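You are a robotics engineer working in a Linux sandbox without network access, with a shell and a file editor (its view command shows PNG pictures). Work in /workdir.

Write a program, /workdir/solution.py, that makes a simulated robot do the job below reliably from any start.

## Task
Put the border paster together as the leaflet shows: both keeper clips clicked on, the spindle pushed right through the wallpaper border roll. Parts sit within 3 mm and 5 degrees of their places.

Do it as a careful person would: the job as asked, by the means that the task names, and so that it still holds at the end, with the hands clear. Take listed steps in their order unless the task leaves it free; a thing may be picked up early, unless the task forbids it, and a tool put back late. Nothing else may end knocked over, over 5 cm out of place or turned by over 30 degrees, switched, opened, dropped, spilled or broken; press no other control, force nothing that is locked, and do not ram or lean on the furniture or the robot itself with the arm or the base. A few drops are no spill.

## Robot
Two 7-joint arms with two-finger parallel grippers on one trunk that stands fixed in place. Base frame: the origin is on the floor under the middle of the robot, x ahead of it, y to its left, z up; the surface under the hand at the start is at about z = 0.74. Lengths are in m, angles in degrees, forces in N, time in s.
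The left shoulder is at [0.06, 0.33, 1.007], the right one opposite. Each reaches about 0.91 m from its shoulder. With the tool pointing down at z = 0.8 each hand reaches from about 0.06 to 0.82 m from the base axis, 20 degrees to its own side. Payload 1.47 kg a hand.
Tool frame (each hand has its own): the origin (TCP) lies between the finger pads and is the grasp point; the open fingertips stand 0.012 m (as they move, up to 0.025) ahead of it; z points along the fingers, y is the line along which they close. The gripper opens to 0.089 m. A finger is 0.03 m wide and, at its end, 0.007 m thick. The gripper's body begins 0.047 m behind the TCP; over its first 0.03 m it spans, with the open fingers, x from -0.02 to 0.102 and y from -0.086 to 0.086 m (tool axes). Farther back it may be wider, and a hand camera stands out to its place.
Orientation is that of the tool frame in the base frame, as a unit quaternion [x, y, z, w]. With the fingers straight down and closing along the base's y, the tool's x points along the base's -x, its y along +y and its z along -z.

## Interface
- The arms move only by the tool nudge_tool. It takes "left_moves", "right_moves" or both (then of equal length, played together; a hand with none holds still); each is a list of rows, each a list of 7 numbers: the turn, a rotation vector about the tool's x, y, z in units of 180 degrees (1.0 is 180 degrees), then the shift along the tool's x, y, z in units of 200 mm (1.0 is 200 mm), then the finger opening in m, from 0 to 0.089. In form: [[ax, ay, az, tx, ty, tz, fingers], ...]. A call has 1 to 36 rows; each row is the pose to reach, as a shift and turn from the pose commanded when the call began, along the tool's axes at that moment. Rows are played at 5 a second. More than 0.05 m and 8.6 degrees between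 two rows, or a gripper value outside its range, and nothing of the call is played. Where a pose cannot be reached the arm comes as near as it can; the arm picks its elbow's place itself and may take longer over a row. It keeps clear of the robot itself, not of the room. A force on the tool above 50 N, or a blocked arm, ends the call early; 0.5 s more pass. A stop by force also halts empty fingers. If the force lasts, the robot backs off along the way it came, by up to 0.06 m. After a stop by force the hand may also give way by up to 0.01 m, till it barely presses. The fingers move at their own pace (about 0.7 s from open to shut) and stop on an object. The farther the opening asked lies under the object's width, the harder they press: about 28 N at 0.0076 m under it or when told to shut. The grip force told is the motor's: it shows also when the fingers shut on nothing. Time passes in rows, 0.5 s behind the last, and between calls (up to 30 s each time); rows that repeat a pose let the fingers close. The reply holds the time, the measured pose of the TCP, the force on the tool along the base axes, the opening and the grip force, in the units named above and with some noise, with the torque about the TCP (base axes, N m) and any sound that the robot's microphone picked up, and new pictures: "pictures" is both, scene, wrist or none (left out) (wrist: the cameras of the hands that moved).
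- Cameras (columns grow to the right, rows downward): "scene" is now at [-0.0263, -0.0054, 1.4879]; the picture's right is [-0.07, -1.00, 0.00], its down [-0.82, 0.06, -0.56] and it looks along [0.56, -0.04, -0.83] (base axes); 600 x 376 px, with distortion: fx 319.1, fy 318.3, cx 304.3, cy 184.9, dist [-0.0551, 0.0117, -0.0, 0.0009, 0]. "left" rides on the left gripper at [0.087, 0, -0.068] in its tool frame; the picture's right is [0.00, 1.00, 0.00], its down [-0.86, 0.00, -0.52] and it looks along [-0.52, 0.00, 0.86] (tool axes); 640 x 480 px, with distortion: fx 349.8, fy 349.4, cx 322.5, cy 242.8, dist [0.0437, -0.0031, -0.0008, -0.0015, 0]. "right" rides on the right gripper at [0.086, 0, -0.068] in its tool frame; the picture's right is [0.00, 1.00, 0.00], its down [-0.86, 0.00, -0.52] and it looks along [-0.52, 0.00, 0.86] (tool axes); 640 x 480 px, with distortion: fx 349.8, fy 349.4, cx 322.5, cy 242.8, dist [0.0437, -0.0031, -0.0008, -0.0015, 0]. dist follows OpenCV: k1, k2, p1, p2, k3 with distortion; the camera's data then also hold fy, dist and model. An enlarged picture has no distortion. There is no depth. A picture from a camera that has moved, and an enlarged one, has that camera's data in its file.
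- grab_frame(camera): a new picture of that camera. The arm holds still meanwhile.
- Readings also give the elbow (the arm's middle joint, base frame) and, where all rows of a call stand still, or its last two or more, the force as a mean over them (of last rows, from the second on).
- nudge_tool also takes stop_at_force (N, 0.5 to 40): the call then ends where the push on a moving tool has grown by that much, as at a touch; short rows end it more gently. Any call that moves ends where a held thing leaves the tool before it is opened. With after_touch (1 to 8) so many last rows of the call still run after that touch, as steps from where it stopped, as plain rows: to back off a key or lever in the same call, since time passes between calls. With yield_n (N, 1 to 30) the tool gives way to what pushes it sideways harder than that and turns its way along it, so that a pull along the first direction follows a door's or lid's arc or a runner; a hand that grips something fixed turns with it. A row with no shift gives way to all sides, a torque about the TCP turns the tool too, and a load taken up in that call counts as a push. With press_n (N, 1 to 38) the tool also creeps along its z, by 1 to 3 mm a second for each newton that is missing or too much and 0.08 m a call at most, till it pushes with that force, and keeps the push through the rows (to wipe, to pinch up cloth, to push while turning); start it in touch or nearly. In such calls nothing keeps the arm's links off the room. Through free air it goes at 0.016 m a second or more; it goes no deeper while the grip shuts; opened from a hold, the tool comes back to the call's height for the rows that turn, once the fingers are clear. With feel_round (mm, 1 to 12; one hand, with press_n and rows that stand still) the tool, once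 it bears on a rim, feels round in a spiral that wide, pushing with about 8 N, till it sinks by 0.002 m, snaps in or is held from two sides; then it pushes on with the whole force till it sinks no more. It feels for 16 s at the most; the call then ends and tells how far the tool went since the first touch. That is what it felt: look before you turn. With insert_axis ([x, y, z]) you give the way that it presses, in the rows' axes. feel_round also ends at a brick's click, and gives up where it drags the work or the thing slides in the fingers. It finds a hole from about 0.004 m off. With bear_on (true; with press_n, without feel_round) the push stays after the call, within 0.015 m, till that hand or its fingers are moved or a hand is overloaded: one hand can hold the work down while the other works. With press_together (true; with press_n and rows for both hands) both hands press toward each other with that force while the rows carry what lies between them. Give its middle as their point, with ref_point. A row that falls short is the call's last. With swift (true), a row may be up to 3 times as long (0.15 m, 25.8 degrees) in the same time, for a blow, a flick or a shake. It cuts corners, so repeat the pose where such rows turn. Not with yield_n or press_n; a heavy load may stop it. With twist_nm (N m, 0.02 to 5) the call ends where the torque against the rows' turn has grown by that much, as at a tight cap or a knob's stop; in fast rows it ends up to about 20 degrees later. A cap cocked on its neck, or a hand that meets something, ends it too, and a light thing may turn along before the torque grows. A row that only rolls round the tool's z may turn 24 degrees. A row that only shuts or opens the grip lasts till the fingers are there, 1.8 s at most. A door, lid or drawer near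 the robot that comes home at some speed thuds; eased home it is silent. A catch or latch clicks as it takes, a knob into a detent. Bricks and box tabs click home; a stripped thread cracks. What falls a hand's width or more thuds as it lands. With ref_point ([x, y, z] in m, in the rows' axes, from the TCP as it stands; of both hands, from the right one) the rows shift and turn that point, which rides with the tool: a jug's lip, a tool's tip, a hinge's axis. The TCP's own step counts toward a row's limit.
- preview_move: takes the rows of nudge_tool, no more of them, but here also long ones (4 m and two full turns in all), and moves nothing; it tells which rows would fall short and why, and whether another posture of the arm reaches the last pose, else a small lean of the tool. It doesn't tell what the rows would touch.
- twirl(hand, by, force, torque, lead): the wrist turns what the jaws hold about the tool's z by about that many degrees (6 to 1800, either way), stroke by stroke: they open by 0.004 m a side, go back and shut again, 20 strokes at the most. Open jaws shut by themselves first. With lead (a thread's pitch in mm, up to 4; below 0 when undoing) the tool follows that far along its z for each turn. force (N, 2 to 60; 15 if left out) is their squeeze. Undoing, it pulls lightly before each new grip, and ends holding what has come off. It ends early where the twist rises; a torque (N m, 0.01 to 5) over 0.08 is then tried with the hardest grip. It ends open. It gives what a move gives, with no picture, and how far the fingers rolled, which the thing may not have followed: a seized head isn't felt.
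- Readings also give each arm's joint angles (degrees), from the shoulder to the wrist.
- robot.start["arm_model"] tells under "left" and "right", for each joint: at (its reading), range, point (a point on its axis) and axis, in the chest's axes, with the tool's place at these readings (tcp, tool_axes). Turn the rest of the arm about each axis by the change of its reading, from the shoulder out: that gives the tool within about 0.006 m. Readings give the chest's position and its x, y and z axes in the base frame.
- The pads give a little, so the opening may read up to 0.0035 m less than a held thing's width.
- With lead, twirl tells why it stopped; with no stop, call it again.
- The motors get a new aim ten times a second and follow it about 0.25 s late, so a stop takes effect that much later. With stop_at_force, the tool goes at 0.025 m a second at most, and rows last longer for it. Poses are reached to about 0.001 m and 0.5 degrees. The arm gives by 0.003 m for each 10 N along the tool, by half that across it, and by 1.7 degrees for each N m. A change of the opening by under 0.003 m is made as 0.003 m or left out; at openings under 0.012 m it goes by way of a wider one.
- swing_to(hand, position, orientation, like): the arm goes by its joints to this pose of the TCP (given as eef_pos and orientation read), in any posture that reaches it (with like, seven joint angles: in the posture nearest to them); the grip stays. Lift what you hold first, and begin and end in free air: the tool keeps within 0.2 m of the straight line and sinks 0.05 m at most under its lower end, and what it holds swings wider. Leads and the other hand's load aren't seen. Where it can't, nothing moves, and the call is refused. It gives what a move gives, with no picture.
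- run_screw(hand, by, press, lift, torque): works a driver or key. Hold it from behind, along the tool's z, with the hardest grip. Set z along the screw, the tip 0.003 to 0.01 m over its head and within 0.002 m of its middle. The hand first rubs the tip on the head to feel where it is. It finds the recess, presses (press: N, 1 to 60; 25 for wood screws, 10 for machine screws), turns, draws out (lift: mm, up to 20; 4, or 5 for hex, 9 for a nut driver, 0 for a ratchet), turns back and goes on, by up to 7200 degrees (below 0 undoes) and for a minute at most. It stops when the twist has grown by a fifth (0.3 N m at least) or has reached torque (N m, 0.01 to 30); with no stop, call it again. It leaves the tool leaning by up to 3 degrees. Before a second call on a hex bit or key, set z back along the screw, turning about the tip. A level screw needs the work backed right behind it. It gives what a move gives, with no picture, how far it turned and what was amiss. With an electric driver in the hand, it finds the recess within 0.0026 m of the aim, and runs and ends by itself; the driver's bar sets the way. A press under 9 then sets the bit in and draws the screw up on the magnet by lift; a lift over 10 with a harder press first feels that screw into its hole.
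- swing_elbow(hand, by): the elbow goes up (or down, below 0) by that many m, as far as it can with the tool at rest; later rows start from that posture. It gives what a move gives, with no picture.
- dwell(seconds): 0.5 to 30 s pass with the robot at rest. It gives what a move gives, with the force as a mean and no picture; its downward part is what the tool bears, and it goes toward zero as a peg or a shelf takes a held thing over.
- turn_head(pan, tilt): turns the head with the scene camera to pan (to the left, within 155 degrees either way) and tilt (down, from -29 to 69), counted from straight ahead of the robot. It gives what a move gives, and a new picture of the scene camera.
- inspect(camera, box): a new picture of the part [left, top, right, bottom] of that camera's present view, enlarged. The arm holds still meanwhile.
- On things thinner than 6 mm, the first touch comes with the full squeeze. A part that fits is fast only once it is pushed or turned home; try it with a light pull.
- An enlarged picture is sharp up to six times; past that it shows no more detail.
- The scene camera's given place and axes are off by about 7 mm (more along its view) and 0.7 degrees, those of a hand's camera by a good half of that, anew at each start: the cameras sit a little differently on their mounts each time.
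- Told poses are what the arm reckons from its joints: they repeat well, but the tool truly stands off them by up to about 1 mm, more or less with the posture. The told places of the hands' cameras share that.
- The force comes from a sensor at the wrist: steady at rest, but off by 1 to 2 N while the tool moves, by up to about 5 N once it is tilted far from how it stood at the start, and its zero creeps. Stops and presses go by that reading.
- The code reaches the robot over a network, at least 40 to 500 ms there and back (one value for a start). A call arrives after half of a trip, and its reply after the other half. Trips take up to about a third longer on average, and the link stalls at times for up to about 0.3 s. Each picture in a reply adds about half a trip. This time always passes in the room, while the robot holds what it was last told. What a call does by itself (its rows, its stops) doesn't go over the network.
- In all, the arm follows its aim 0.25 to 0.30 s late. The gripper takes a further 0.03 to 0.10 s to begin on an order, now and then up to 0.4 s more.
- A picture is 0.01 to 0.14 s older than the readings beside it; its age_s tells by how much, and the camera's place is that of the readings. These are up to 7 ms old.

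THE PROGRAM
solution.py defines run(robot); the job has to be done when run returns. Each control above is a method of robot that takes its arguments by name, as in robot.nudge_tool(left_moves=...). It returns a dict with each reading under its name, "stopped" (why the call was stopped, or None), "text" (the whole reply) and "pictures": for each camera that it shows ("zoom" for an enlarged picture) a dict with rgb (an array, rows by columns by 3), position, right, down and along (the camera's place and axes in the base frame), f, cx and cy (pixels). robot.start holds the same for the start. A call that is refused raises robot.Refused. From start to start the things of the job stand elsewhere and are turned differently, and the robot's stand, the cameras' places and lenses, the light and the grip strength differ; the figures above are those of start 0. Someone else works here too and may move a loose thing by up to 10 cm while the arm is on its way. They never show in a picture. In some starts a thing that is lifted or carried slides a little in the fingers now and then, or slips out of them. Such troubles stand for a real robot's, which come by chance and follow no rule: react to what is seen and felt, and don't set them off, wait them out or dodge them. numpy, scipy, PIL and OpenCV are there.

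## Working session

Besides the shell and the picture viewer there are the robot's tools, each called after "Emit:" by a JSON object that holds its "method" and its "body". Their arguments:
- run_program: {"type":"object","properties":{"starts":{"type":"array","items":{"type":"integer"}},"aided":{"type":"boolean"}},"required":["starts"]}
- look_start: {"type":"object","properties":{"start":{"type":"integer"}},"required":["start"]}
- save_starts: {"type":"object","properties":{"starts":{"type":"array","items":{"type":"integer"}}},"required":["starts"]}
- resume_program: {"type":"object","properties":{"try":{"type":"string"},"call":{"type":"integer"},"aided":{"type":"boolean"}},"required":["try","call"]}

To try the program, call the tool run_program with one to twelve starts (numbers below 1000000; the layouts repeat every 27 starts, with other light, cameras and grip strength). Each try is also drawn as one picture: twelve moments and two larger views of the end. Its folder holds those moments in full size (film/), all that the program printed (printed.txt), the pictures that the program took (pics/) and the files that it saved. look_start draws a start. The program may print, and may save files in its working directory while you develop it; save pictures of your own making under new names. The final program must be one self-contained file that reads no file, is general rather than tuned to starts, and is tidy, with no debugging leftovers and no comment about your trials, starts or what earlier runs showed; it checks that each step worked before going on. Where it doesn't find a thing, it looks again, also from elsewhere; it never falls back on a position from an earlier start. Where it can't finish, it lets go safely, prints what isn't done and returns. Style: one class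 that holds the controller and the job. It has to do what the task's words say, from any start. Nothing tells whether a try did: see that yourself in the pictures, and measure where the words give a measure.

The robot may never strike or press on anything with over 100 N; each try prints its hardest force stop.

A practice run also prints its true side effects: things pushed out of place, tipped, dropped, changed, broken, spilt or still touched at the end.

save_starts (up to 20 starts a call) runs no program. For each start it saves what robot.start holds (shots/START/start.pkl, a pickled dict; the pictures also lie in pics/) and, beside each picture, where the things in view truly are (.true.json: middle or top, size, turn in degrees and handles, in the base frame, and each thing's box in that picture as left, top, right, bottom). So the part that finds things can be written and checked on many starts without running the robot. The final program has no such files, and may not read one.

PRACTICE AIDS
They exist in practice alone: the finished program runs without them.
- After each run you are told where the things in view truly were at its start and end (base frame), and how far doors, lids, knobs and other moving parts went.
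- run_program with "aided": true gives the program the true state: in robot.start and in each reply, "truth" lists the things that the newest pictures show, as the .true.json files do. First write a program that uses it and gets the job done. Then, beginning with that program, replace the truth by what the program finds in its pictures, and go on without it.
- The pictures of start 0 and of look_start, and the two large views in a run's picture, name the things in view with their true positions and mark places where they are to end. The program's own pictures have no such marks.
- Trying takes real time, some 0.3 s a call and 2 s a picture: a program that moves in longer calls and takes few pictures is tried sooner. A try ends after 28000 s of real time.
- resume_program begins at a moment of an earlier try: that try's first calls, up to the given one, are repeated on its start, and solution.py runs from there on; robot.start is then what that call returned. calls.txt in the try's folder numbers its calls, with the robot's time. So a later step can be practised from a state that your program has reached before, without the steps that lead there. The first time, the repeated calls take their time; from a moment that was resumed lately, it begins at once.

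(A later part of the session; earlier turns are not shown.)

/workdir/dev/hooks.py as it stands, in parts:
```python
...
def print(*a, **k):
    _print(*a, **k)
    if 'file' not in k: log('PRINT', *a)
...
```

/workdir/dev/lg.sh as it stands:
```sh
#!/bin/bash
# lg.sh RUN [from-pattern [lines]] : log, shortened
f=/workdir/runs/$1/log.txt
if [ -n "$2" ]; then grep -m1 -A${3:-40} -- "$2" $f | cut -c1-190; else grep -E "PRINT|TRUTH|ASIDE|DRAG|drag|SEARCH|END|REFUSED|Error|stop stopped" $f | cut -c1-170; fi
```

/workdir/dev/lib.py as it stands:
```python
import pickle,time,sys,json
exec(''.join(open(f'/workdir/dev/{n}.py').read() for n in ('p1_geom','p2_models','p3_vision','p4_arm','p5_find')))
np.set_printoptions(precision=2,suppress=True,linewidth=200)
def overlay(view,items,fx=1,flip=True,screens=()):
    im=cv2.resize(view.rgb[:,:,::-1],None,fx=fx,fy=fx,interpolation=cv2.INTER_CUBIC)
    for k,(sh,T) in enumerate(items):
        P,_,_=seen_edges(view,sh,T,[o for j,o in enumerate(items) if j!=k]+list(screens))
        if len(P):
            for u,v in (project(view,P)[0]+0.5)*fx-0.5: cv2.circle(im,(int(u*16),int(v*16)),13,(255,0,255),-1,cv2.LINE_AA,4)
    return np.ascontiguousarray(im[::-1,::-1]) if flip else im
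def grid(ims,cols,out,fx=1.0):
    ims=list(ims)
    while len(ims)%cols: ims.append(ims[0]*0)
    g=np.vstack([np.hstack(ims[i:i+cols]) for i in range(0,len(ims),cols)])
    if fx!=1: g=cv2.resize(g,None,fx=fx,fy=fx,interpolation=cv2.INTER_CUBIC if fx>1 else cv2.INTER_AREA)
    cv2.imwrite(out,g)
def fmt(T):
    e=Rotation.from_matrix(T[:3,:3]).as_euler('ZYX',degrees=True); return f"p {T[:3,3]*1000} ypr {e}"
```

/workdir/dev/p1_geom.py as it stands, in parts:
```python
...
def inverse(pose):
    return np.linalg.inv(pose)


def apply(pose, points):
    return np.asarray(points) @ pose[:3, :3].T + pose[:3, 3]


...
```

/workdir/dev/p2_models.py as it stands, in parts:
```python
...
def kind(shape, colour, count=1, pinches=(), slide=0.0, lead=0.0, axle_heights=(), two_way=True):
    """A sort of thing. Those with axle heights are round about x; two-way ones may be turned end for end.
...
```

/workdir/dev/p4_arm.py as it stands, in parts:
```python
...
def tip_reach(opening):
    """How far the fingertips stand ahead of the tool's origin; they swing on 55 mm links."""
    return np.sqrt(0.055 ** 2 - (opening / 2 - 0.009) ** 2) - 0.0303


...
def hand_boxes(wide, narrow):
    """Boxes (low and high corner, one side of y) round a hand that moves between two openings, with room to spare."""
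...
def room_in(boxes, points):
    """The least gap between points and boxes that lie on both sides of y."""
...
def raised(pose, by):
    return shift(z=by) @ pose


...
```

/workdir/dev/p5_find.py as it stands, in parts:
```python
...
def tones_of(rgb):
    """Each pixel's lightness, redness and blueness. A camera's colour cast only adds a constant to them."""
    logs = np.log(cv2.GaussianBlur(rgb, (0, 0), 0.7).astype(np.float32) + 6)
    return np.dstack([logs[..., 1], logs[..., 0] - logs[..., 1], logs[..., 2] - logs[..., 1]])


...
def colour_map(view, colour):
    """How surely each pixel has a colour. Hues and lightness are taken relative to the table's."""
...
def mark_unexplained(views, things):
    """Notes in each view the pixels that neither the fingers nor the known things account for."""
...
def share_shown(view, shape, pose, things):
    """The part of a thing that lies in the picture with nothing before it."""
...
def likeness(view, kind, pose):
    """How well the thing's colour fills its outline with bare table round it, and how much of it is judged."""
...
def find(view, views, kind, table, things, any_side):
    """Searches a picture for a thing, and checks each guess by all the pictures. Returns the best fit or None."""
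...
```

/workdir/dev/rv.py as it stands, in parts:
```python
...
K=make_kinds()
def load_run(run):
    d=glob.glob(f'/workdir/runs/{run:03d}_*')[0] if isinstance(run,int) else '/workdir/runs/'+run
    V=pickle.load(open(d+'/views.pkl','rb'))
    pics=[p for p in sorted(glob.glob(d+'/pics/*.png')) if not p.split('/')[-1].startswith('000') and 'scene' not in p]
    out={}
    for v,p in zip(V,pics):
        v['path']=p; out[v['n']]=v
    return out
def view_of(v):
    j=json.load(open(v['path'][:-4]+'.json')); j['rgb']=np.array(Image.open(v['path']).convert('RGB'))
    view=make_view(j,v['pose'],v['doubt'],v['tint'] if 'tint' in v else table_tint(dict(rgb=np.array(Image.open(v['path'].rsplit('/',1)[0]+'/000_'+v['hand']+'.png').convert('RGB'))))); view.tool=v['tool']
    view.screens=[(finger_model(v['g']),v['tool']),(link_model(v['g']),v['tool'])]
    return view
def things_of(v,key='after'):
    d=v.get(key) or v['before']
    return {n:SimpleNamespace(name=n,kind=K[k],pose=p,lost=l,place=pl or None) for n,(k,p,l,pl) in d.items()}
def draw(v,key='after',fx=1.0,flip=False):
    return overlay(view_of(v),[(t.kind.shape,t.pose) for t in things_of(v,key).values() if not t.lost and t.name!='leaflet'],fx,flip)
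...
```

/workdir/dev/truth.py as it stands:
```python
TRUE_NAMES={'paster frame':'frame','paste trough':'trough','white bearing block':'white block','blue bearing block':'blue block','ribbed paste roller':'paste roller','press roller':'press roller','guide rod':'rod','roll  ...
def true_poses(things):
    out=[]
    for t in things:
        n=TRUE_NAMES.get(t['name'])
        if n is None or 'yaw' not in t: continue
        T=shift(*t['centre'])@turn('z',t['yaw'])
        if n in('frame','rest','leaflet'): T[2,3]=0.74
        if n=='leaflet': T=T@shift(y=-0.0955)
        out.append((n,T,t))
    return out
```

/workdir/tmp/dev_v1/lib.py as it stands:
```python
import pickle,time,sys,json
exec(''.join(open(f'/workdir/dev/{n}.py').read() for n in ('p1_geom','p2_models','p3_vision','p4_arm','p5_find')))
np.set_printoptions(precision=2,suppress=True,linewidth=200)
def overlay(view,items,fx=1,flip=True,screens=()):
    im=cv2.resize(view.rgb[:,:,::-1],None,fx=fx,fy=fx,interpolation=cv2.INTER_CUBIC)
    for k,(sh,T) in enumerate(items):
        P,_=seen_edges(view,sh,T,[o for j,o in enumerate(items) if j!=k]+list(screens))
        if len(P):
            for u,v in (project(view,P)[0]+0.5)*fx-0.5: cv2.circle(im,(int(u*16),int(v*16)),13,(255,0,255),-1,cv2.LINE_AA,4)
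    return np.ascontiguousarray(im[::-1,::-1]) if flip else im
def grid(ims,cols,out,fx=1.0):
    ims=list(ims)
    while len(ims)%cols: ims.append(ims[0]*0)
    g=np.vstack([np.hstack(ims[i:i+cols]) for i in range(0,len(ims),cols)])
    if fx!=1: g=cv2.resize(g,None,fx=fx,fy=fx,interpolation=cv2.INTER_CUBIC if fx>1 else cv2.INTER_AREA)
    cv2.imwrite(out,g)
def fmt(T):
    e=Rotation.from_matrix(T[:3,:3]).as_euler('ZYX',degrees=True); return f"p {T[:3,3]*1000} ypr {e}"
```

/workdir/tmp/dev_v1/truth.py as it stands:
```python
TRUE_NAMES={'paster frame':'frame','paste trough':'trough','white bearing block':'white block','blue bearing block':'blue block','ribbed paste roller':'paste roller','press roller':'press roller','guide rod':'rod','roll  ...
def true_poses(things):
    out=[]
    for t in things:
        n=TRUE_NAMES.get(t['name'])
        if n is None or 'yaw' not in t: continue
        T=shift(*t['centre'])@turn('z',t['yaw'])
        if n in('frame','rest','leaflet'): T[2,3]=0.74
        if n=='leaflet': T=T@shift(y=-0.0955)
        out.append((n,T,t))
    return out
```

```bash
cd /workdir; echo == 64; dev/lg.sh 016_start64 "STEP clip" 70; echo == 72; dev/lg.sh 016_start72 "STEP wiper" 75 | tail -n +8 | grep -v "held.*slid \[-\?0"
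```

```text
== 64
[398] STEP clip 2 #185
[418]   took right cost 1.9 tilt 0 gaps 24/8 g 18.2 F 24.1 q [9, -1, 0, 157, 0, 24, 132]
[426]   #195 held 0.97/181 slid [-0.3, 1.3, -0.3] frame [-0.7, -0.5, 1.1, -0.1, 0.0, -0.0] off [1.0, 0.3, 19.8, -0.4, -0.2, -0.1] lag [0.2, 0.4, 0.4]
[435]    #201 heard: snap
[436]    #201 press True [-6.5, -3.7, 16.2] lag [-0.1, -0.0, 8.0]
[440]    #204 eased [-0.5, -0.1, 2.1]
[444]   #208 fitted 0.97/227 [-0.0, 0.5, -0.3, 0.4, -0.7, 0.0] true [1, 0, 0]
[444] STEP clip 1 #208
[459]   took right cost 2.1 tilt 15 gaps 24/8 g 18.2 F 25.6 q [-21, 2, 0, 151, 12, 41, 22]
[464]   #218 held 0.96/163 slid [0.1, 1.2, 0.3] frame [-0.1, -0.4, 1.1, -0.1, 0.0, 0.2] off [0.4, -0.0, 19.1, -0.6, -0.1, -0.1] lag [-0.4, 0.1, -0.6]
[466]    #220 heard: snap
[470]    #220 feel 14 stop short 2.5 [-1.6, 1.4, -12.0]
[470]    #220 press True [-1.6, 1.4, -12.0] lag [-1.6, 0.3, 0.0]
[475]    #224 eased [-1.9, 0.5, 0.8]
[477] PRINT Setback: the arm did not get to its pose.
[477] STEP clip 1 #226
[501]   took right cost 2.3 tilt 15 gaps 24/8 g 18.2 F 25.1 q [24, 20, 0, 110, 19, 45, 102]
[503] PRINT Setback: the arm did not get to its pose.
[503]    #238 stop stopped in row 3 (right hand): the held thing left the tool; the commanded pose is now the [0.3, 0.7, 0.1]
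[504] PRINT Setback: the clip 1 slipped out of the fingers.
[504] SEARCH clip 1 #238
[512]   #242 TRUTH frame is 26 off, at [0.505, -0.022, 0.791] 4.0 0
[512]   #242 TRUTH trough is 28 off, at [0.507, -0.056, 0.764] -176.0 0
[512]   #242 TRUTH white block is 31 off, at [0.43, -0.063, 0.788] 4.0 0
[512]   #242 TRUTH blue block is 30 off, at [0.586, -0.051, 0.817] 4.0 0
[512]   #242 TRUTH white block is 30 off, at [0.586, -0.051, 0.788] 4.0 0
[512]   #242 TRUTH blue block is 31 off, at [0.43, -0.063, 0.817] 4.0 0
[512]   #242 TRUTH paste roller is 28 off, at [0.507, -0.057, 0.792] -175.0 0
[512]   #242 TRUTH press roller is 28 off, at [0.507, -0.056, 0.826] -176.0 0
[512]   #242 TRUTH clip is 31 off, at [0.43, -0.063, 0.84] -176.0 0
[512]   #242 TRUTH clip is 63 off, at [0.586, -0.051, 0.84] -176.0 0
[512]   #242 discover clip 1 new unfound ['clip 1']
[512]   #242 observe clip 1 [-24, -4, 59] moved
[517]   #244 discover clip 1 new unfound ['clip 1']
[517]   #244 observe clip 1 [-24, -4, 59] moved
[526]   #248 discover clip 1 new unfound ['clip 1']
[526]   #248 observe clip 1 [-24, -4, 59] moved
[532]   #250 discover clip 1 new unfound ['clip 1']
[532]   #250 observe clip 1 [-24, -4, 59] moved spindle6
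[535]   #252 discover clip 1 new unfound ['clip 1']
[535]   #252 observe clip 1 [-24, -4, 59] moved
[543]   #255 discover clip 1 new unfound ['rod', 'clip 1']
[543]   #255 observe clip 1 [-24, -4, 59] moved
[547]   #257 discover clip 1 new unfound ['rod', 'clip 1']
[547]   #257 observe clip 1 [-24, -4, 59] moved
[557]   #260 discover clip 1 new unfound ['rod', 'clip 1']
[557]   #260 observe clip 1 [-24, -4, 59] moved
[564]   #263 discover clip 1 new unfound ['rod', 'clip 1']
[564]   #263 observe clip 1 [-24, -4, 59] moved
[567]   #265 discover clip 1 new unfound ['rod', 'clip 1']
[567]   #265 observe clip 1 [-24, -4, 59] moved
[571]   #267 discover clip 1 new unfound ['rod', 'clip 1']
[571]   #267 observe clip 1 [-24, -4, 59] moved spindle7
[581]   #270 discover clip 1 new unfound ['rod', 'clip 1']
[581]   #270 observe clip 1 [-24, -4, 59] moved
[585]   #272 discover clip 1 new unfound ['rod', 'clip 1']
[585]   #272 observe clip 1 [-24, -4, 59] moved
[592]   #275 discover clip 1 new unfound ['rod', 'clip 1']
[592]   #275 observe clip 1 [-24, -4, 59] moved
[596]   #277 discover clip 1 new unfound ['clip 1']
[596]   #277 observe clip 1 [-24, -4, 59] moved
[599]   #279 discover clip 1 new unfound ['clip 1']
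[599]   #279 observe clip 1 [-24, -4, 59] moved
[607]   #282 discover clip 1 new unfound ['clip 1']
[607]   #282 observe clip 1 [-24, -4, 59] moved
[610]   #284 discover clip 1 new unfound ['clip 1']
[610]   #284 observe clip 1 [-24, -4, 59] moved
[617]   #287 discover clip 1 new unfound ['clip 1']
[617]   #287 observe clip 1 [-24, -4, 59] moved
[620]   #289 discover clip 1 new unfound ['clip 1']
[620]   #289 observe clip 1 [-24, -4, 59] moved
== 72
[446]   #249 observe spindle [0, 2, 0] moved
[452]   took left cost 0.7 tilt 0 gaps 24/8 g 7.5 F 28.1 q [7, 36, 0, 96, 0, 48, 100]
[459]    #256 feel 4 stop short 2.6 [0.0, -0.3, 0.2]
[462]   #260 observe spindle [-1, 3, 0] moved
[462] STEP rod #260
[470]   #263 observe rod [0, 2, 4] moved
[476]   took left cost 0.1 tilt 2 gaps 24/8 g 13.3 F 27.8 q [4, 41, 0, 91, 1, 49, -146]
[483]   #271 held 0.90/181 slid [1.0, -0.4, 0.3] off [-1.3, 0.1, 60.9, 0.1, 0.2, 0.1] lag [-0.1, -0.3, -0.1]
[491]    #275 feel 6 stop short 5.6 [-0.2, -0.2, 0.0]
[500]    #281 feel 6 stop short 5.9 [-0.4, 0.2, 0.0]
[508]    #287 feel 6 stop short 9.4 [-0.3, -2.6, -1.2]
[514]    #288 ROUND ['st touch: [0.0005, 0.0, -0.0025]']  it sank and bears again, or is held from two side
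[523]    #294 feel 6 stop short 8.5 [-0.7, 0.2, -1.2]
[530]    #295 ROUND ['ouch: [-0.0013, 0.0008, -0.0021]']  it sank and bears again, or is held from two side
[539]    #301 feel 6 stop short 5.8 [0.7, 0.5, 0.9]
[548]    #307 feel 6 stop short 9.2 [-2.7, -1.7, -0.7]
[556]    #308 ROUND ['uch: [-0.0019, -0.0018, -0.0025]']  it sank and bears again, or is held from two side
[556]   #309 held 0.89/170 slid [-1.2, -0.5, -1.1] frame [-0.2, 1.0, -0.1, 0.0, -0.0, -0.4] off [-1.9, 0.3, 5.2, -1.1, -0.7, -0.8] lag [0.0, 0.0, 0.0]
[565]    #314 feel 6 stop short 7.7 [-0.6, -2.9, -0.6]
[572]    #315 ROUND ['ouch: [-0.0011, 0.0004, -0.0002]']  it sank and bears again, or is held from two side
[581]    #321 feel 6 stop short 6.7 [-0.3, 0.5, -0.1]
[588]    #322 ROUND [' touch: [-0.0013, 0.001, 0.0001]']  it sank and bears again, or is held from two side
[592] PRINT Setback: the rod does not go into its place.
[604]    #332 feel 4 stop short 6.4 [0.0, 0.3, -1.7]
[607] STEP rod #335
[610]   #338 observe rod [1, 1, 8] moved
[618] PRINT Setback: the fingers missed the rod.
[618] SEARCH rod #343
[622]   #345 observe rod [2, 2, 8] moved
[622] STEP rod #345
[628]   #348 observe rod [2, 2, 7] moved
[636] PRINT Setback: the fingers missed the rod.
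[636] SEARCH rod #353
[640]   #355 observe rod [1, 1, 7] moved
[640] STEP rod #355
[646]   #358 observe rod [1, 2, 6] moved
[652]   took left cost 0.1 tilt 1 gaps 24/8 g 11.2 F 24.5 q [4, 41, 0, 92, 1, 49, -145]
[652]    #362 stop stopped in row 3 (left hand): the held thing left the tool; the commanded pose is now the  [-0.6, -0.1, -0.1]
[653] PRINT Setback: the rod slipped out of the fingers.
[653] SEARCH rod #362
[658]   #365 TRUTH rod is 26 off, at [0.666, 0.291, 0.75] -148.0 17
[658]   #365 observe rod [-1, -2, 22] moved rod5
[658] STEP rod #365
[664]   #368 observe rod [1, 1, 22] moved
[672] PRINT Setback: the fingers missed the rod.
[672] SEARCH rod #373
[676]   #375 observe rod [-2, -3, 22] moved rod4
[676] STEP rod #375
[682]   #378 observe rod [-3, -1, 22] moved
[690] PRINT Setback: the fingers missed the rod.
[694] PRINT Not done: rod, roll, spindle
[694] END cpu 196 MB 275
```

```bash
cd /workdir; python3 - <<'EOF'
import pickle
for s in (57,72,64): print([v['n'] for v in pickle.load(open(f'/workdir/runs/016_start{s}/views.pkl','rb'))][(15 if s==57 else -45):][:32])
EOF
python3 dev/rv.py 016_start57 55 59 61 63; grep -n "held\|fitted" runs/016_start72/log.txt | sed -n '/#271/,/#329/p' | cut -c1-170 | head -12
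```

```text
[40, 43, 50, 52, 55, 59, 61, 63, 66, 68, 70, 72, 74, 76, 78, 81, 83, 86, 88, 90, 93, 95, 98, 100, 102, 105, 107, 110, 112, 114, 117, 120]
[174, 180, 193, 196, 203, 206, 209, 227, 230, 236, 238, 241, 245, 249, 255, 260, 263, 271, 273, 276, 279, 282, 285, 289, 292, 296, 299, 302, 305, 309, 312, 316]
[267, 270, 272, 275, 277, 279, 282, 284, 287, 289, 291, 294, 296, 299, 301, 303, 306, 308, 311, 313, 315, 318, 320, 323, 325, 329, 332, 334, 336, 338, 342, 344]
82:[483]   #271 held 0.90/181 slid [1.0, -0.4, 0.3] off [-1.3, 0.1, 60.9, 0.1, 0.2, 0.1] lag [-0.1, -0.3, -0.1]
83:[486]   #273 held 0.90/181 slid [0.2, -0.3, 0.6] off [0.1, -0.4, 28.8, 0.2, 0.8, 0.1] lag [0.6, 0.0, 0.1]
85:[491]   #276 held 0.91/181 slid [0.0, -0.3, 0.3] off [-0.1, 0.0, 4.5, -0.1, -0.3, -0.0] lag [-0.0, -0.4, -0.1]
86:[495]   #279 held 0.95/182 slid [0.2, -0.1, 0.9] off [-0.5, 0.1, 27.6, -0.0, 1.0, -0.0] lag [-0.2, 0.0, -0.4]
88:[500]   #282 held 0.93/178 slid [0.4, 0.0, 2.0] off [-0.9, -0.2, 4.4, 0.0, 2.3, -0.2] lag [-0.5, 0.1, -0.1]
89:[504]   #285 held 0.94/178 slid [0.1, -0.1, 0.4] off [-0.2, -0.1, 27.7, 0.3, 0.3, -0.1] lag [-0.0, 0.0, -0.6]
91:[514]    #288 ROUND ['st touch: [0.0005, 0.0, -0.0025]']  it sank and bears again, or is held from two side
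92:[514]   #289 held 0.91/177 slid [-0.2, 0.0, 1.8] off [-0.7, -0.2, 4.3, 0.7, 2.5, -0.3] lag [0.0, 0.0, 0.0]
93:[518]   #292 held 0.94/178 slid [0.0, -0.2, 0.1] off [0.0, -0.1, 28.1, -0.1, 0.3, -0.3] lag [0.2, -0.0, -0.1]
95:[530]    #295 ROUND ['ouch: [-0.0013, 0.0008, -0.0021]']  it sank and bears again, or is held from two side
96:[530]   #296 held 0.95/169 slid [-0.2, -0.0, 1.3] off [-0.8, 0.6, 4.2, -1.0, 2.4, -0.5] lag [0.0, 0.0, 0.0]
97:[534]   #299 held 0.96/178 slid [0.2, -0.2, -0.0] off [-0.6, 0.4, 27.8, 0.3, -0.1, 0.0] lag [-0.5, 0.3, -0.4]
```

View /workdir/tmp/v.png

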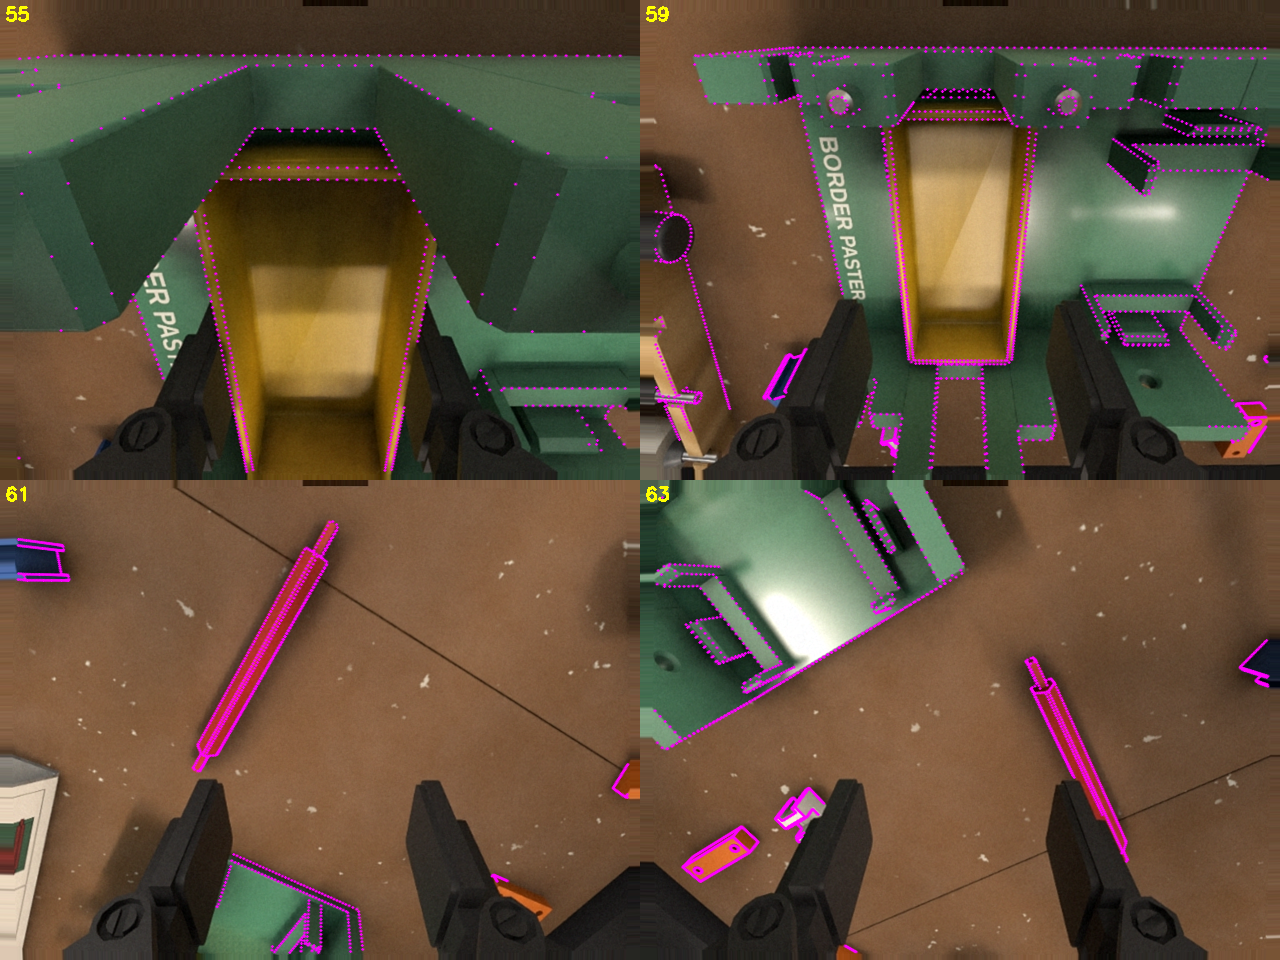

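```bash
cd /workdir; python3 dev/rv.py 016_start72 263r 338 276 365; grep -n "rod" runs/016_start72/log.txt | head -5 | cut -c1-400
```

```text
5:[68]   #37 discover  new paste roller[0, 1, -1] clip 1[-1, 0, -1] spindle[0, 2, 0] roll[0, 1, 0] blue block 1[1, 0, -1] white block 1[1, 1, -2] trough[1, 0, 0] wiper[0, 1, 0] pot? press roller[0, 0, 0] clip 2[-1, 0, 0] white block 2[0, 0, -1] blue block 2[-1, 1, -1] rod[1, 2, 2] unfound []
79:[462] STEP rod #260
80:[470]   #263 observe rod [0, 2, 4] moved
113:[592] PRINT Setback: the rod does not go into its place.
115:[607] STEP rod #335
```

View /workdir/tmp/v.png

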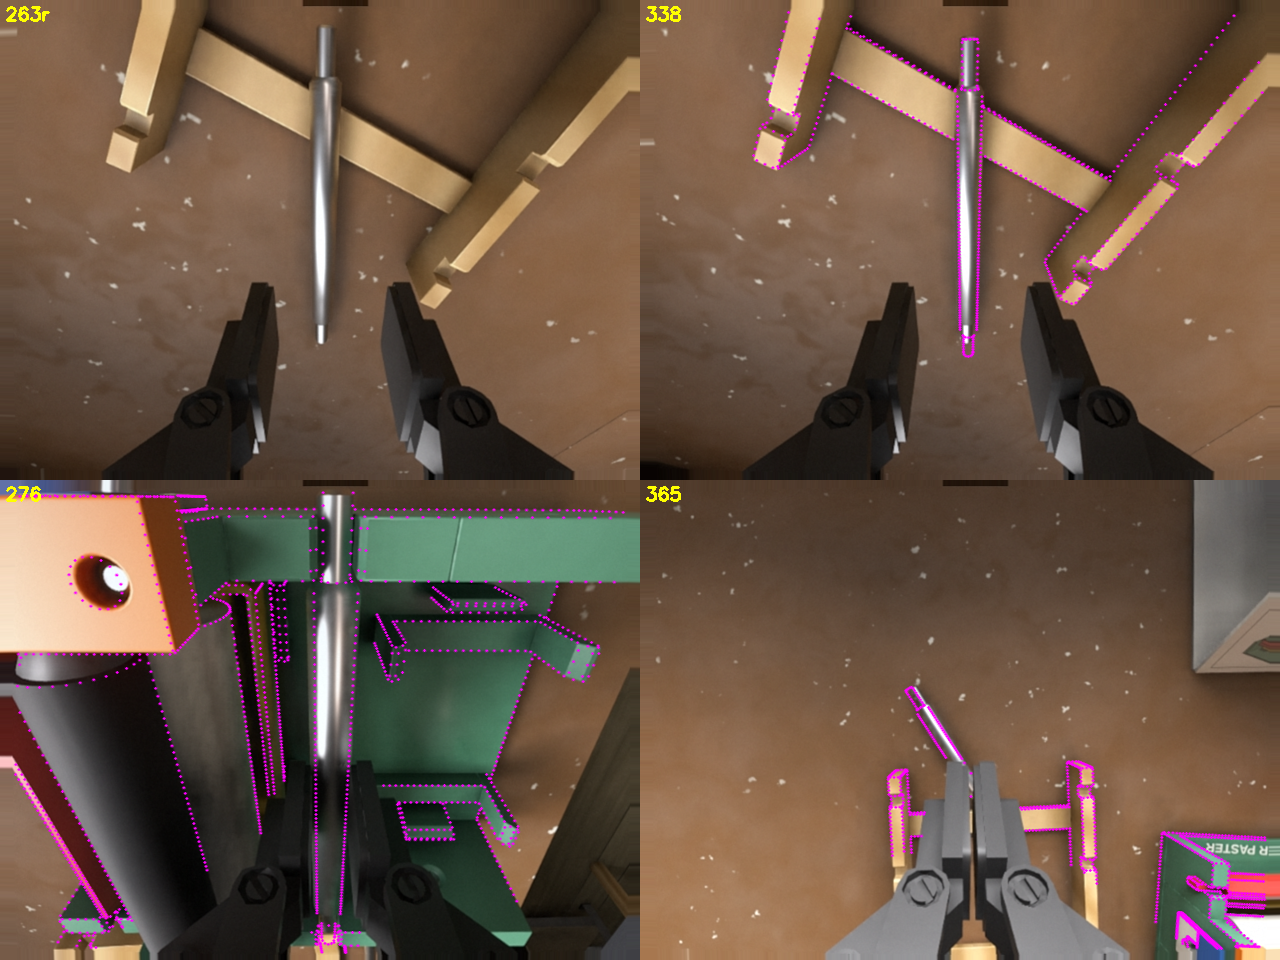

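```bash
cd /workdir; cat > solution.py <<'EOF'
import cv2, numpy as np
def run(robot):
    a=robot.inspect(camera='left',box=[240,0,440,150])['pictures']['zoom']['rgb']
    b=robot.inspect(camera='left',box=[240,150,440,300])['pictures']['zoom']['rgb']
    c=robot.inspect(camera='left',box=[240,300,440,450])['pictures']['zoom']['rgb']
    print(a.shape)
    cv2.imwrite('z.png',np.vstack([a,b,c])[:,:,::-1])
EOF
```

```text
(no output)
```

Emit:
{"method": "resume_program", "body": {"try": "016_start72", "call": 276, "aided": true}}

```text
start 72: the program ran to its end; ended at 491 s after 3 calls; force stops 0; side effects: bp guide is still touched; picture: runs/017_start72/film.png
truly, at the start (base frame, m): paster frame middle [0.504, 0.031, 0.791], turned 87.0 degrees; paste trough middle [0.57, -0.152, 0.756], turned -102.0 degrees; white bearing block middle [0.658, -0.153, 0.752], turned -124.0 degrees; blue bearing block middle [0.385, -0.345, 0.757], turned 5.0 degrees; white bearing block middle [0.48, -0.126, 0.752], turned 19.0 degrees; blue bearing block middle [0.652, 0.037, 0.757], turned -148.0 degrees; ribbed paste roller middle [0.463, 0.26, 0.772], turned -87.0 degrees; press roller middle [0.533, 0.264, 0.772], turned -87.0 degrees; guide rod middle [0.666, 0.285, 0.75], turned -150.0 degrees; roll spindle middle [0.653, 0.263, 0.772], turned -87.0 degrees; wiper bar middle [0.72, -0.344, 0.75], turned 83.0 degrees; wallpaper border roll middle [0.59, -0.356, 0.766], turned 160.0 degrees; keeper clip middle [0.448, -0.343, 0.746], turned -66.0 degrees; keeper clip middle [0.443, -0.427, 0.746], turned -134.0 degrees; roller rest middle [0.558, 0.265, 0.758], turned -87.0 degrees
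truly, at the end (base frame, m): paster frame middle [0.504, 0.031, 0.791], turned 87.0 degrees; paste trough middle [0.539, 0.029, 0.764], turned -93.0 degrees; white bearing block middle [0.535, -0.049, 0.788], turned -93.0 degrees; blue bearing block middle [0.535, -0.049, 0.817], turned -93.0 degrees; ribbed paste roller middle [0.539, 0.028, 0.792], turned -93.0 degrees; press roller middle [0.539, 0.028, 0.826], turned -93.0 degrees; guide rod middle [0.488, 0.032, 0.8], turned -93.0 degrees; roll spindle middle [0.464, 0.251, 0.772], turned -87.0 degrees; wiper bar middle [0.587, 0.027, 0.796], turned 87.0 degrees; wallpaper border roll middle [0.59, -0.356, 0.766], turned 160.0 degrees; keeper clip middle [0.535, -0.049, 0.84], turned -93.0 degrees; keeper clip middle [0.543, 0.107, 0.84], turned -93.0 degrees; roller rest middle [0.557, 0.265, 0.758], turned -87.0 degrees; green mailer left inner wall middle [0.486, -0.676, 0.741], turned to -0.0 degrees (shut 90.0, open 0.0); green mailer left front ear middle [0.415, -0.745, 0.741], turned to -0.0 degrees (shut 90.0, open 0.0); green mailer left wall top middle [0.486, -0.705, 0.741], turned to -0.0 degrees (shut 90.0, open 0.0)
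truly, parts that move: green mailer left inner wall turns from 90 (shut) to 0 (open) degrees: -0 at the start, -0 to -0 on the way, -0 at the end; green mailer left front ear turns from 90 (shut) to 0 (open) degrees: -0 at the start, -0 to -0 on the way, -0 at the end; green mailer left wall top turns from 90 (shut) to 0 (open) degrees: -0 at the start, -0 to -0 on the way, -0 at the end
(480, 640, 3)
```

```bash
cd /workdir; python3 -c "
import cv2,numpy as np
z=cv2.imread('runs/017_start72/z.png'); z=np.clip(255*(z/255.)**0.7,0,255).astype(np.uint8)[:,170:470]
cv2.imwrite('tmp/v.png',np.ascontiguousarray(np.rot90(z)))"
```

```text
(no output)
```

View /workdir/tmp/v.png

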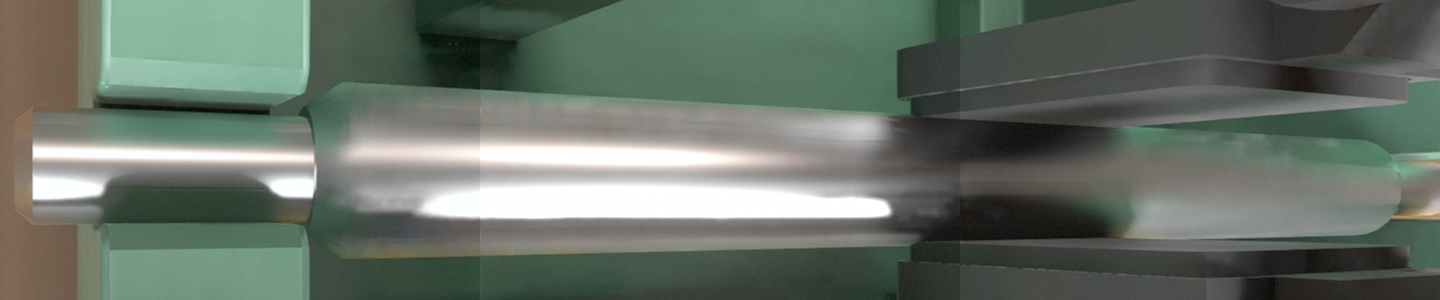

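```bash
cd /workdir; dev/lg.sh 016_start59 "STEP white block" 3; grep -B4 -A6 "fingers missed" runs/016_start59/log.txt | cut -c1-170; sed -n 72,84p runs/016_start59/calls.txt | tr '\n' ';'; grep "#37" runs/016_start57/log.txt | cut -c1-420;  python3 dev/rv.py 016_start57 25 27 29 31 33 35 2>&1 | tail -1 || true; python3 -c "
import pickle;print([v['n'] for v in pickle.load(open('/workdir/runs/016_start57/views.pkl','rb'))][:16])"
```

```text
[139] STEP white block 2 #56
[153]   took right cost 0.4 tilt 0 gaps 24/8 g 18.8 F 27.7 q [67, 35, 0, 101, 0, 43, -16]
[160]   #68 held 0.90/244 slid [-0.3, -0.1, 1.3] off [0.4, -0.4, 79.9, -1.1, -0.2, 0.2] lag [-0.1, -0.3, 0.5]
[168]   #71 held 0.83/60 slid [0.5, -0.3, -0.1] off [0.3, -0.6, 0.8, 0.0, 0.0, 0.1] lag [0.6, 0.6, 1.8]
[168]   #71 held 0.83/60 slid [0.5, -0.3, -0.1] off [0.3, -0.6, 0.8, 0.0, 0.0, 0.1] lag [0.6, 0.6, 1.8]
[172]   #75 fitted 0.76/125 [0.4, -0.2, 0.5, 0.1, 0.2, -0.2] true [0, 0, 0]
[172] STEP white block 1 #75
[186]    #82 feel 6 stop short 4.2 [-2.2, -1.1, 1.1]
[188] PRINT Setback: the fingers missed the white block 1.
[188] SEARCH white block 1 #83
[191] STEP white block 1 #85
[203]   took right cost 1.1 tilt 0 gaps 24/8 g 18.8 F 27.9 q [56, 10, 0, 142, 0, 28, -27]
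[207]   #95 held 0.90/246 slid [0.1, -0.5, 0.5] off [-0.6, 0.7, 79.5, 0.3, -0.1, -0.1] lag [-0.3, 0.1, -0.3]
[216]    #97 feel 6 stop short 2.3 [0.7, 0.0, 0.0]
[216]   #98 held 0.96/44 slid [0.2, -0.2, 0.2] off [0.3, 0.6, 0.8, 0.5, -0.1, -0.1] lag [0.2, 0.5, 0.1]
72 169.8 s nudge_tool;73 171.1 s nudge_tool;74 172.1 s nudge_tool;75 172.1 s grab_frame;76 174.8 s nudge_tool;77 178.5 s swing_to;78 179.9 s nudge_tool;79 181.1 s nudge_tool;80 181.2 s grab_frame;81 182.8 s nudge_tool;82 186.4 s nudge_tool;83 187.6 s nudge_tool;84 190.7 s swing_to;[75]   #37 discover  new rest? unfound []
[75]   #37 discover  new white block 1[1, 0, 0] roll[-1, 0, 1] press roller[1, -1, 0] clip 1[0, 1, 0] wiper[1, 0, 0] spindle[1, 1, 1] blue block 1[1, 0, -1] pot? paste roller[449, -388, -9] white block 2[1, 0, 0] rod[1, 1, 0] trough[1, 0, 0] clip 2[0, 0, 0] blue block 2[1, 1, 0] unfound []
[75] STEP trough #37
KeyError: 25
[7, 9, 11, 13, 16, 18, 20, 22, 24, 26, 28, 30, 33, 35, 37, 40]
```

View /workdir/tmp/v.png

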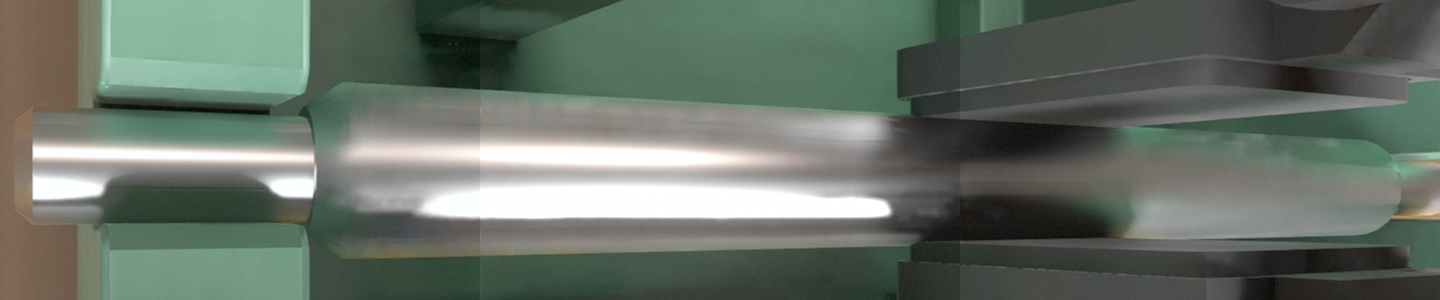

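```bash
cd /workdir; cat > /tmp/a.py <<'EOF'
exec(open('/workdir/dev/rv.py').read())
V=load_run('016_start57'); ims=[]
for n in (24,26,30,33):
    v=dict(V[n]); v['after']=V[37]['after']; ims.append(draw(v))
V=load_run('016_start59'); ims+= [draw(V[80]),draw(V[85])]
grid(ims,3,'/workdir/tmp/v.png',0.8)
for n in (80,85,89): 
    if n in V: print(n,fmt(V[n]['tool']))
EOF
python3 /tmp/a.py
```

```text
80 p [288.8   6.8 842.7] ypr [ 82.49   0.12 179.94]
85 p [302.1   7.2 953.8] ypr [  0.16 -29.26 179.88]
```

View /workdir/tmp/v.png

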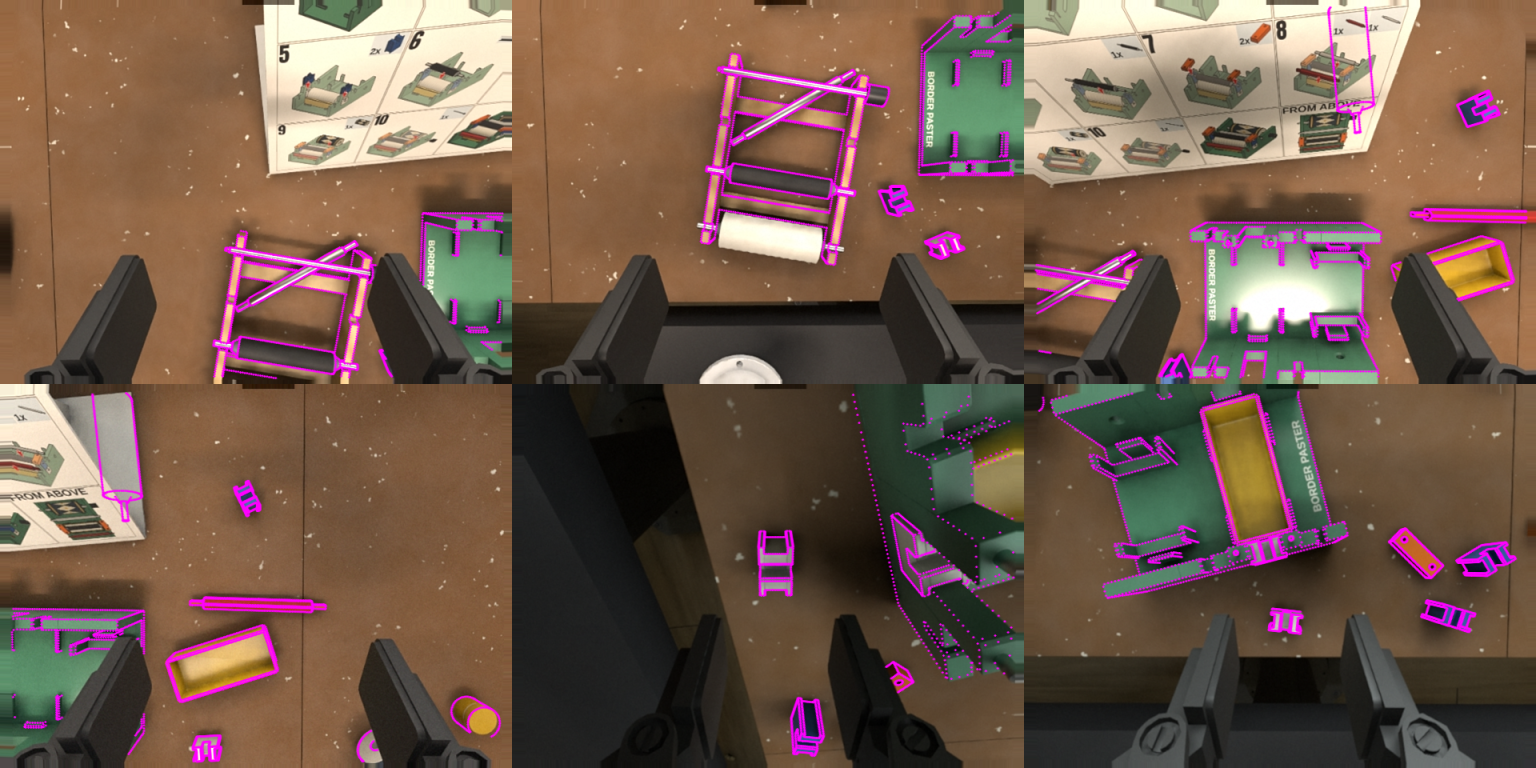

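```bash
cd /workdir; cat > /tmp/a.py <<'EOF'
exec(open('/workdir/dev/rv.py').read())
V=load_run('016_start59'); v=V[80]; T=things_of(v)
tool=raised(v['tool'],-0.07+0.0042); print(v['g'], 'tip',tip_reach(v['g']))
for n,t in T.items():
    if n=='white block 1': continue
    p=apply(inverse(tool),apply(t.pose,t.kind.shape.skin)); r=room_in(hand_boxes(v['g'],0.0187),p)
    if r<0.03:
        B=hand_boxes(v['g'],0.0187); print(n,r*1000,[round(room_in(B[i:i+1],p)*1000) for i in range(len(B))])
        top=p[p[:,2]<-0.045]*1000; 
        for zlo,zhi in((-80,-66),(-66,-56),(-56,-45)):
            q=top[(top[:,2]>zlo)&(top[:,2]<zhi)&(abs(top[:,0])<30)]
            if len(q): print(zlo,zhi,q[np.argsort(abs(q[:,1]))[:2]])
V=load_run('016_start57'); view=view_of(V[26]); t=tones_of(view.rgb)
print(view.tint, view.rgb[295,325], t[295,325], t[200,100], view.rgb[200,100]); print({k:round(float(colour_map(view,k)[285:305,290:360].mean()),2) for k in ('pale','grey','wood','printed','orange')})
print(view.rgb[270:325:5,325])
EOF
python3 /tmp/a.py; ls runs/016_start59/film | head -20
```

```text
0.0424 tip 0.02332984243870198
frame 0.7527532326701836 [26, 24, 16, 13, 1, 9, 13, 27, 38]
-66 -56 [[ 10.54  67.78 -56.27]
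 [  7.61  68.98 -56.26]]
-56 -45 [[ 12.49  66.98 -46.98]
 [ 12.49  66.98 -48.93]]
trough 22.599608033670783 [40, 38, 30, 23, 25, 40, 74, 58, 76]
white block 2 5.602802275455145 [24, 21, 12, 6, 6, 21, 55, 39, 57]
[ 0.33 -0.37] [255 255 239] [ 5.56  0.   -0.06] [ 4.7   0.32 -0.36] [146 104  71]
{'pale': 1.0, 'grey': 1.0, 'wood': 0.0, 'printed': 1.0, 'orange': 0.0}
[[ 15   6   0]
 [206 195 177]
 [240 225 201]
 [255 252 229]
 [255 254 240]
 [255 255 239]
 [255 254 236]
 [255 255 230]
 [254 236 208]
 [232 213 186]
 [113  90  69]]
00_0s.png
01_24s.png
02_49s.png
03_75s.png
04_133s.png
05_170s.png
06_216s.png
07_269s.png
08_335s.png
09_413s.png
10_510s.png
11_623s.png
```

```bash
cd /workdir; cat dev/tsurv.py dev/tsurv.sh; cat > /tmp/a.py <<'EOF'
exec(open('/workdir/dev/rv.py').read())
V=load_run('016_start57'); views=[view_of(V[n]) for n in (24,26,28,30,33,35,37)]
T=things_of(V[37]); known=[T[n] for n in ('frame','leaflet','rest')]; table=V[37]['table']; k=K['paste roller']
mark_unexplained(views,known)
for i,view in enumerate(views):
    f=find(view,views,k,table,known,False)
    if f: print(i,fmt(f.pose),round(f.merit,2),round(f.share,2),f.count,[np.round(likeness(v,k,f.pose),2) for v in views if share_shown(v,k.shape,f.pose,known)>0.4])
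EOF
python3 /tmp/a.py
```

```text
exec(open('/workdir/dev/rv.py').read())
exec(open('/workdir/dev/p6_job.py').read())
def setup(run):
    V=load_run(run); vs=list(V.values())[-6:]
    job=PasterJob.__new__(PasterJob); job.kinds=K
    job.roster={kind.name + suffix: kind for kind in K.values() for suffix in ([""] if kind.count == 1 else [" 1", " 2"])}
    job.table=vs[0]['table']; job.things=things_of(vs[0],'before'); job.refuted=[]; job.held=None
    for t in job.things.values(): t.view=SimpleNamespace(doubt=ROUGH); t.views=[]
    tr={}
    for v in V.values():
        for t in v['truth']: tr[(t['name'],tuple(np.round(t.get('centre',[0]),2)))]=t
    return job,[view_of(v) for v in vs],true_poses(list(tr.values()))
def report(job,truth):
    out=[]
    for n in job.roster:
        if n=='pot': 
            if n in job.unfound(): out.append('-pot')
            continue
        if n in job.unfound(): out.append('MISSING '+n); continue
        t=job.things[n]; c=[T for k,T,_ in truth if k==t.kind.name]
        if not c: continue
        T=min(c,key=lambda T:np.linalg.norm((T-t.pose)[:3,3])); e=(t.pose-T)[:3,3]*1000
        a=(heading(t.pose[:,0])-heading(T[:,0])+180)%360-180
        if len(t.kind.twins)>1 or n=='rest': a=(a+90)%180-90
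        if np.abs(e).max()>2.6 or abs(a)>3: out.append(f"{n}{e.round().astype(int).tolist()}/{a:.0f}")
    return out
if __name__=='__main__' and sys.argv[0].endswith('tsurv.py'):
    for a in sys.argv[1:]:
        job,views,truth=setup('014_start'+a); t0=time.process_time()
        if hasattr(job,'take_stock'): job.take_stock(views)
        else: job.discover(views,['rest']); job.discover(views,job.roster)
        print(a,f'{time.process_time()-t0:.0f}s',*report(job,truth),flush=True)
        pickle.dump({n:(t.kind.name,t.pose) for n,t in job.things.items() if not t.lost},open(f'/workdir/tmp/surv_{a}.pkl','wb'))
export OMP_NUM_THREADS=1 OPENBLAS_NUM_THREADS=1
cd /workdir; (python3 dev/tsurv.py 29 30 31 33 34 35 > tmp/a.txt 2>&1 & python3 dev/tsurv.py 37 39 40 42 44 45 > tmp/b.txt 2>&1; wait); cat tmp/a.txt tmp/b.txt
1 p [290.02 288.14 772.12] ypr [79.99  0.01 -0.  ] 0.39 0.83 488 [array([0.91, 1.  ]), array([0.89, 0.72])]
2 p [290.02 288.14 772.12] ypr [79.99  0.01 -0.  ] 0.39 0.83 488 [array([0.91, 1.  ]), array([0.89, 0.72])]
4 p [ 737.77 -101.    762.62] ypr [ 5.19 -0.   -0.  ] 0.04 0.45 157 [array([0.68, 0.7 ])]
```

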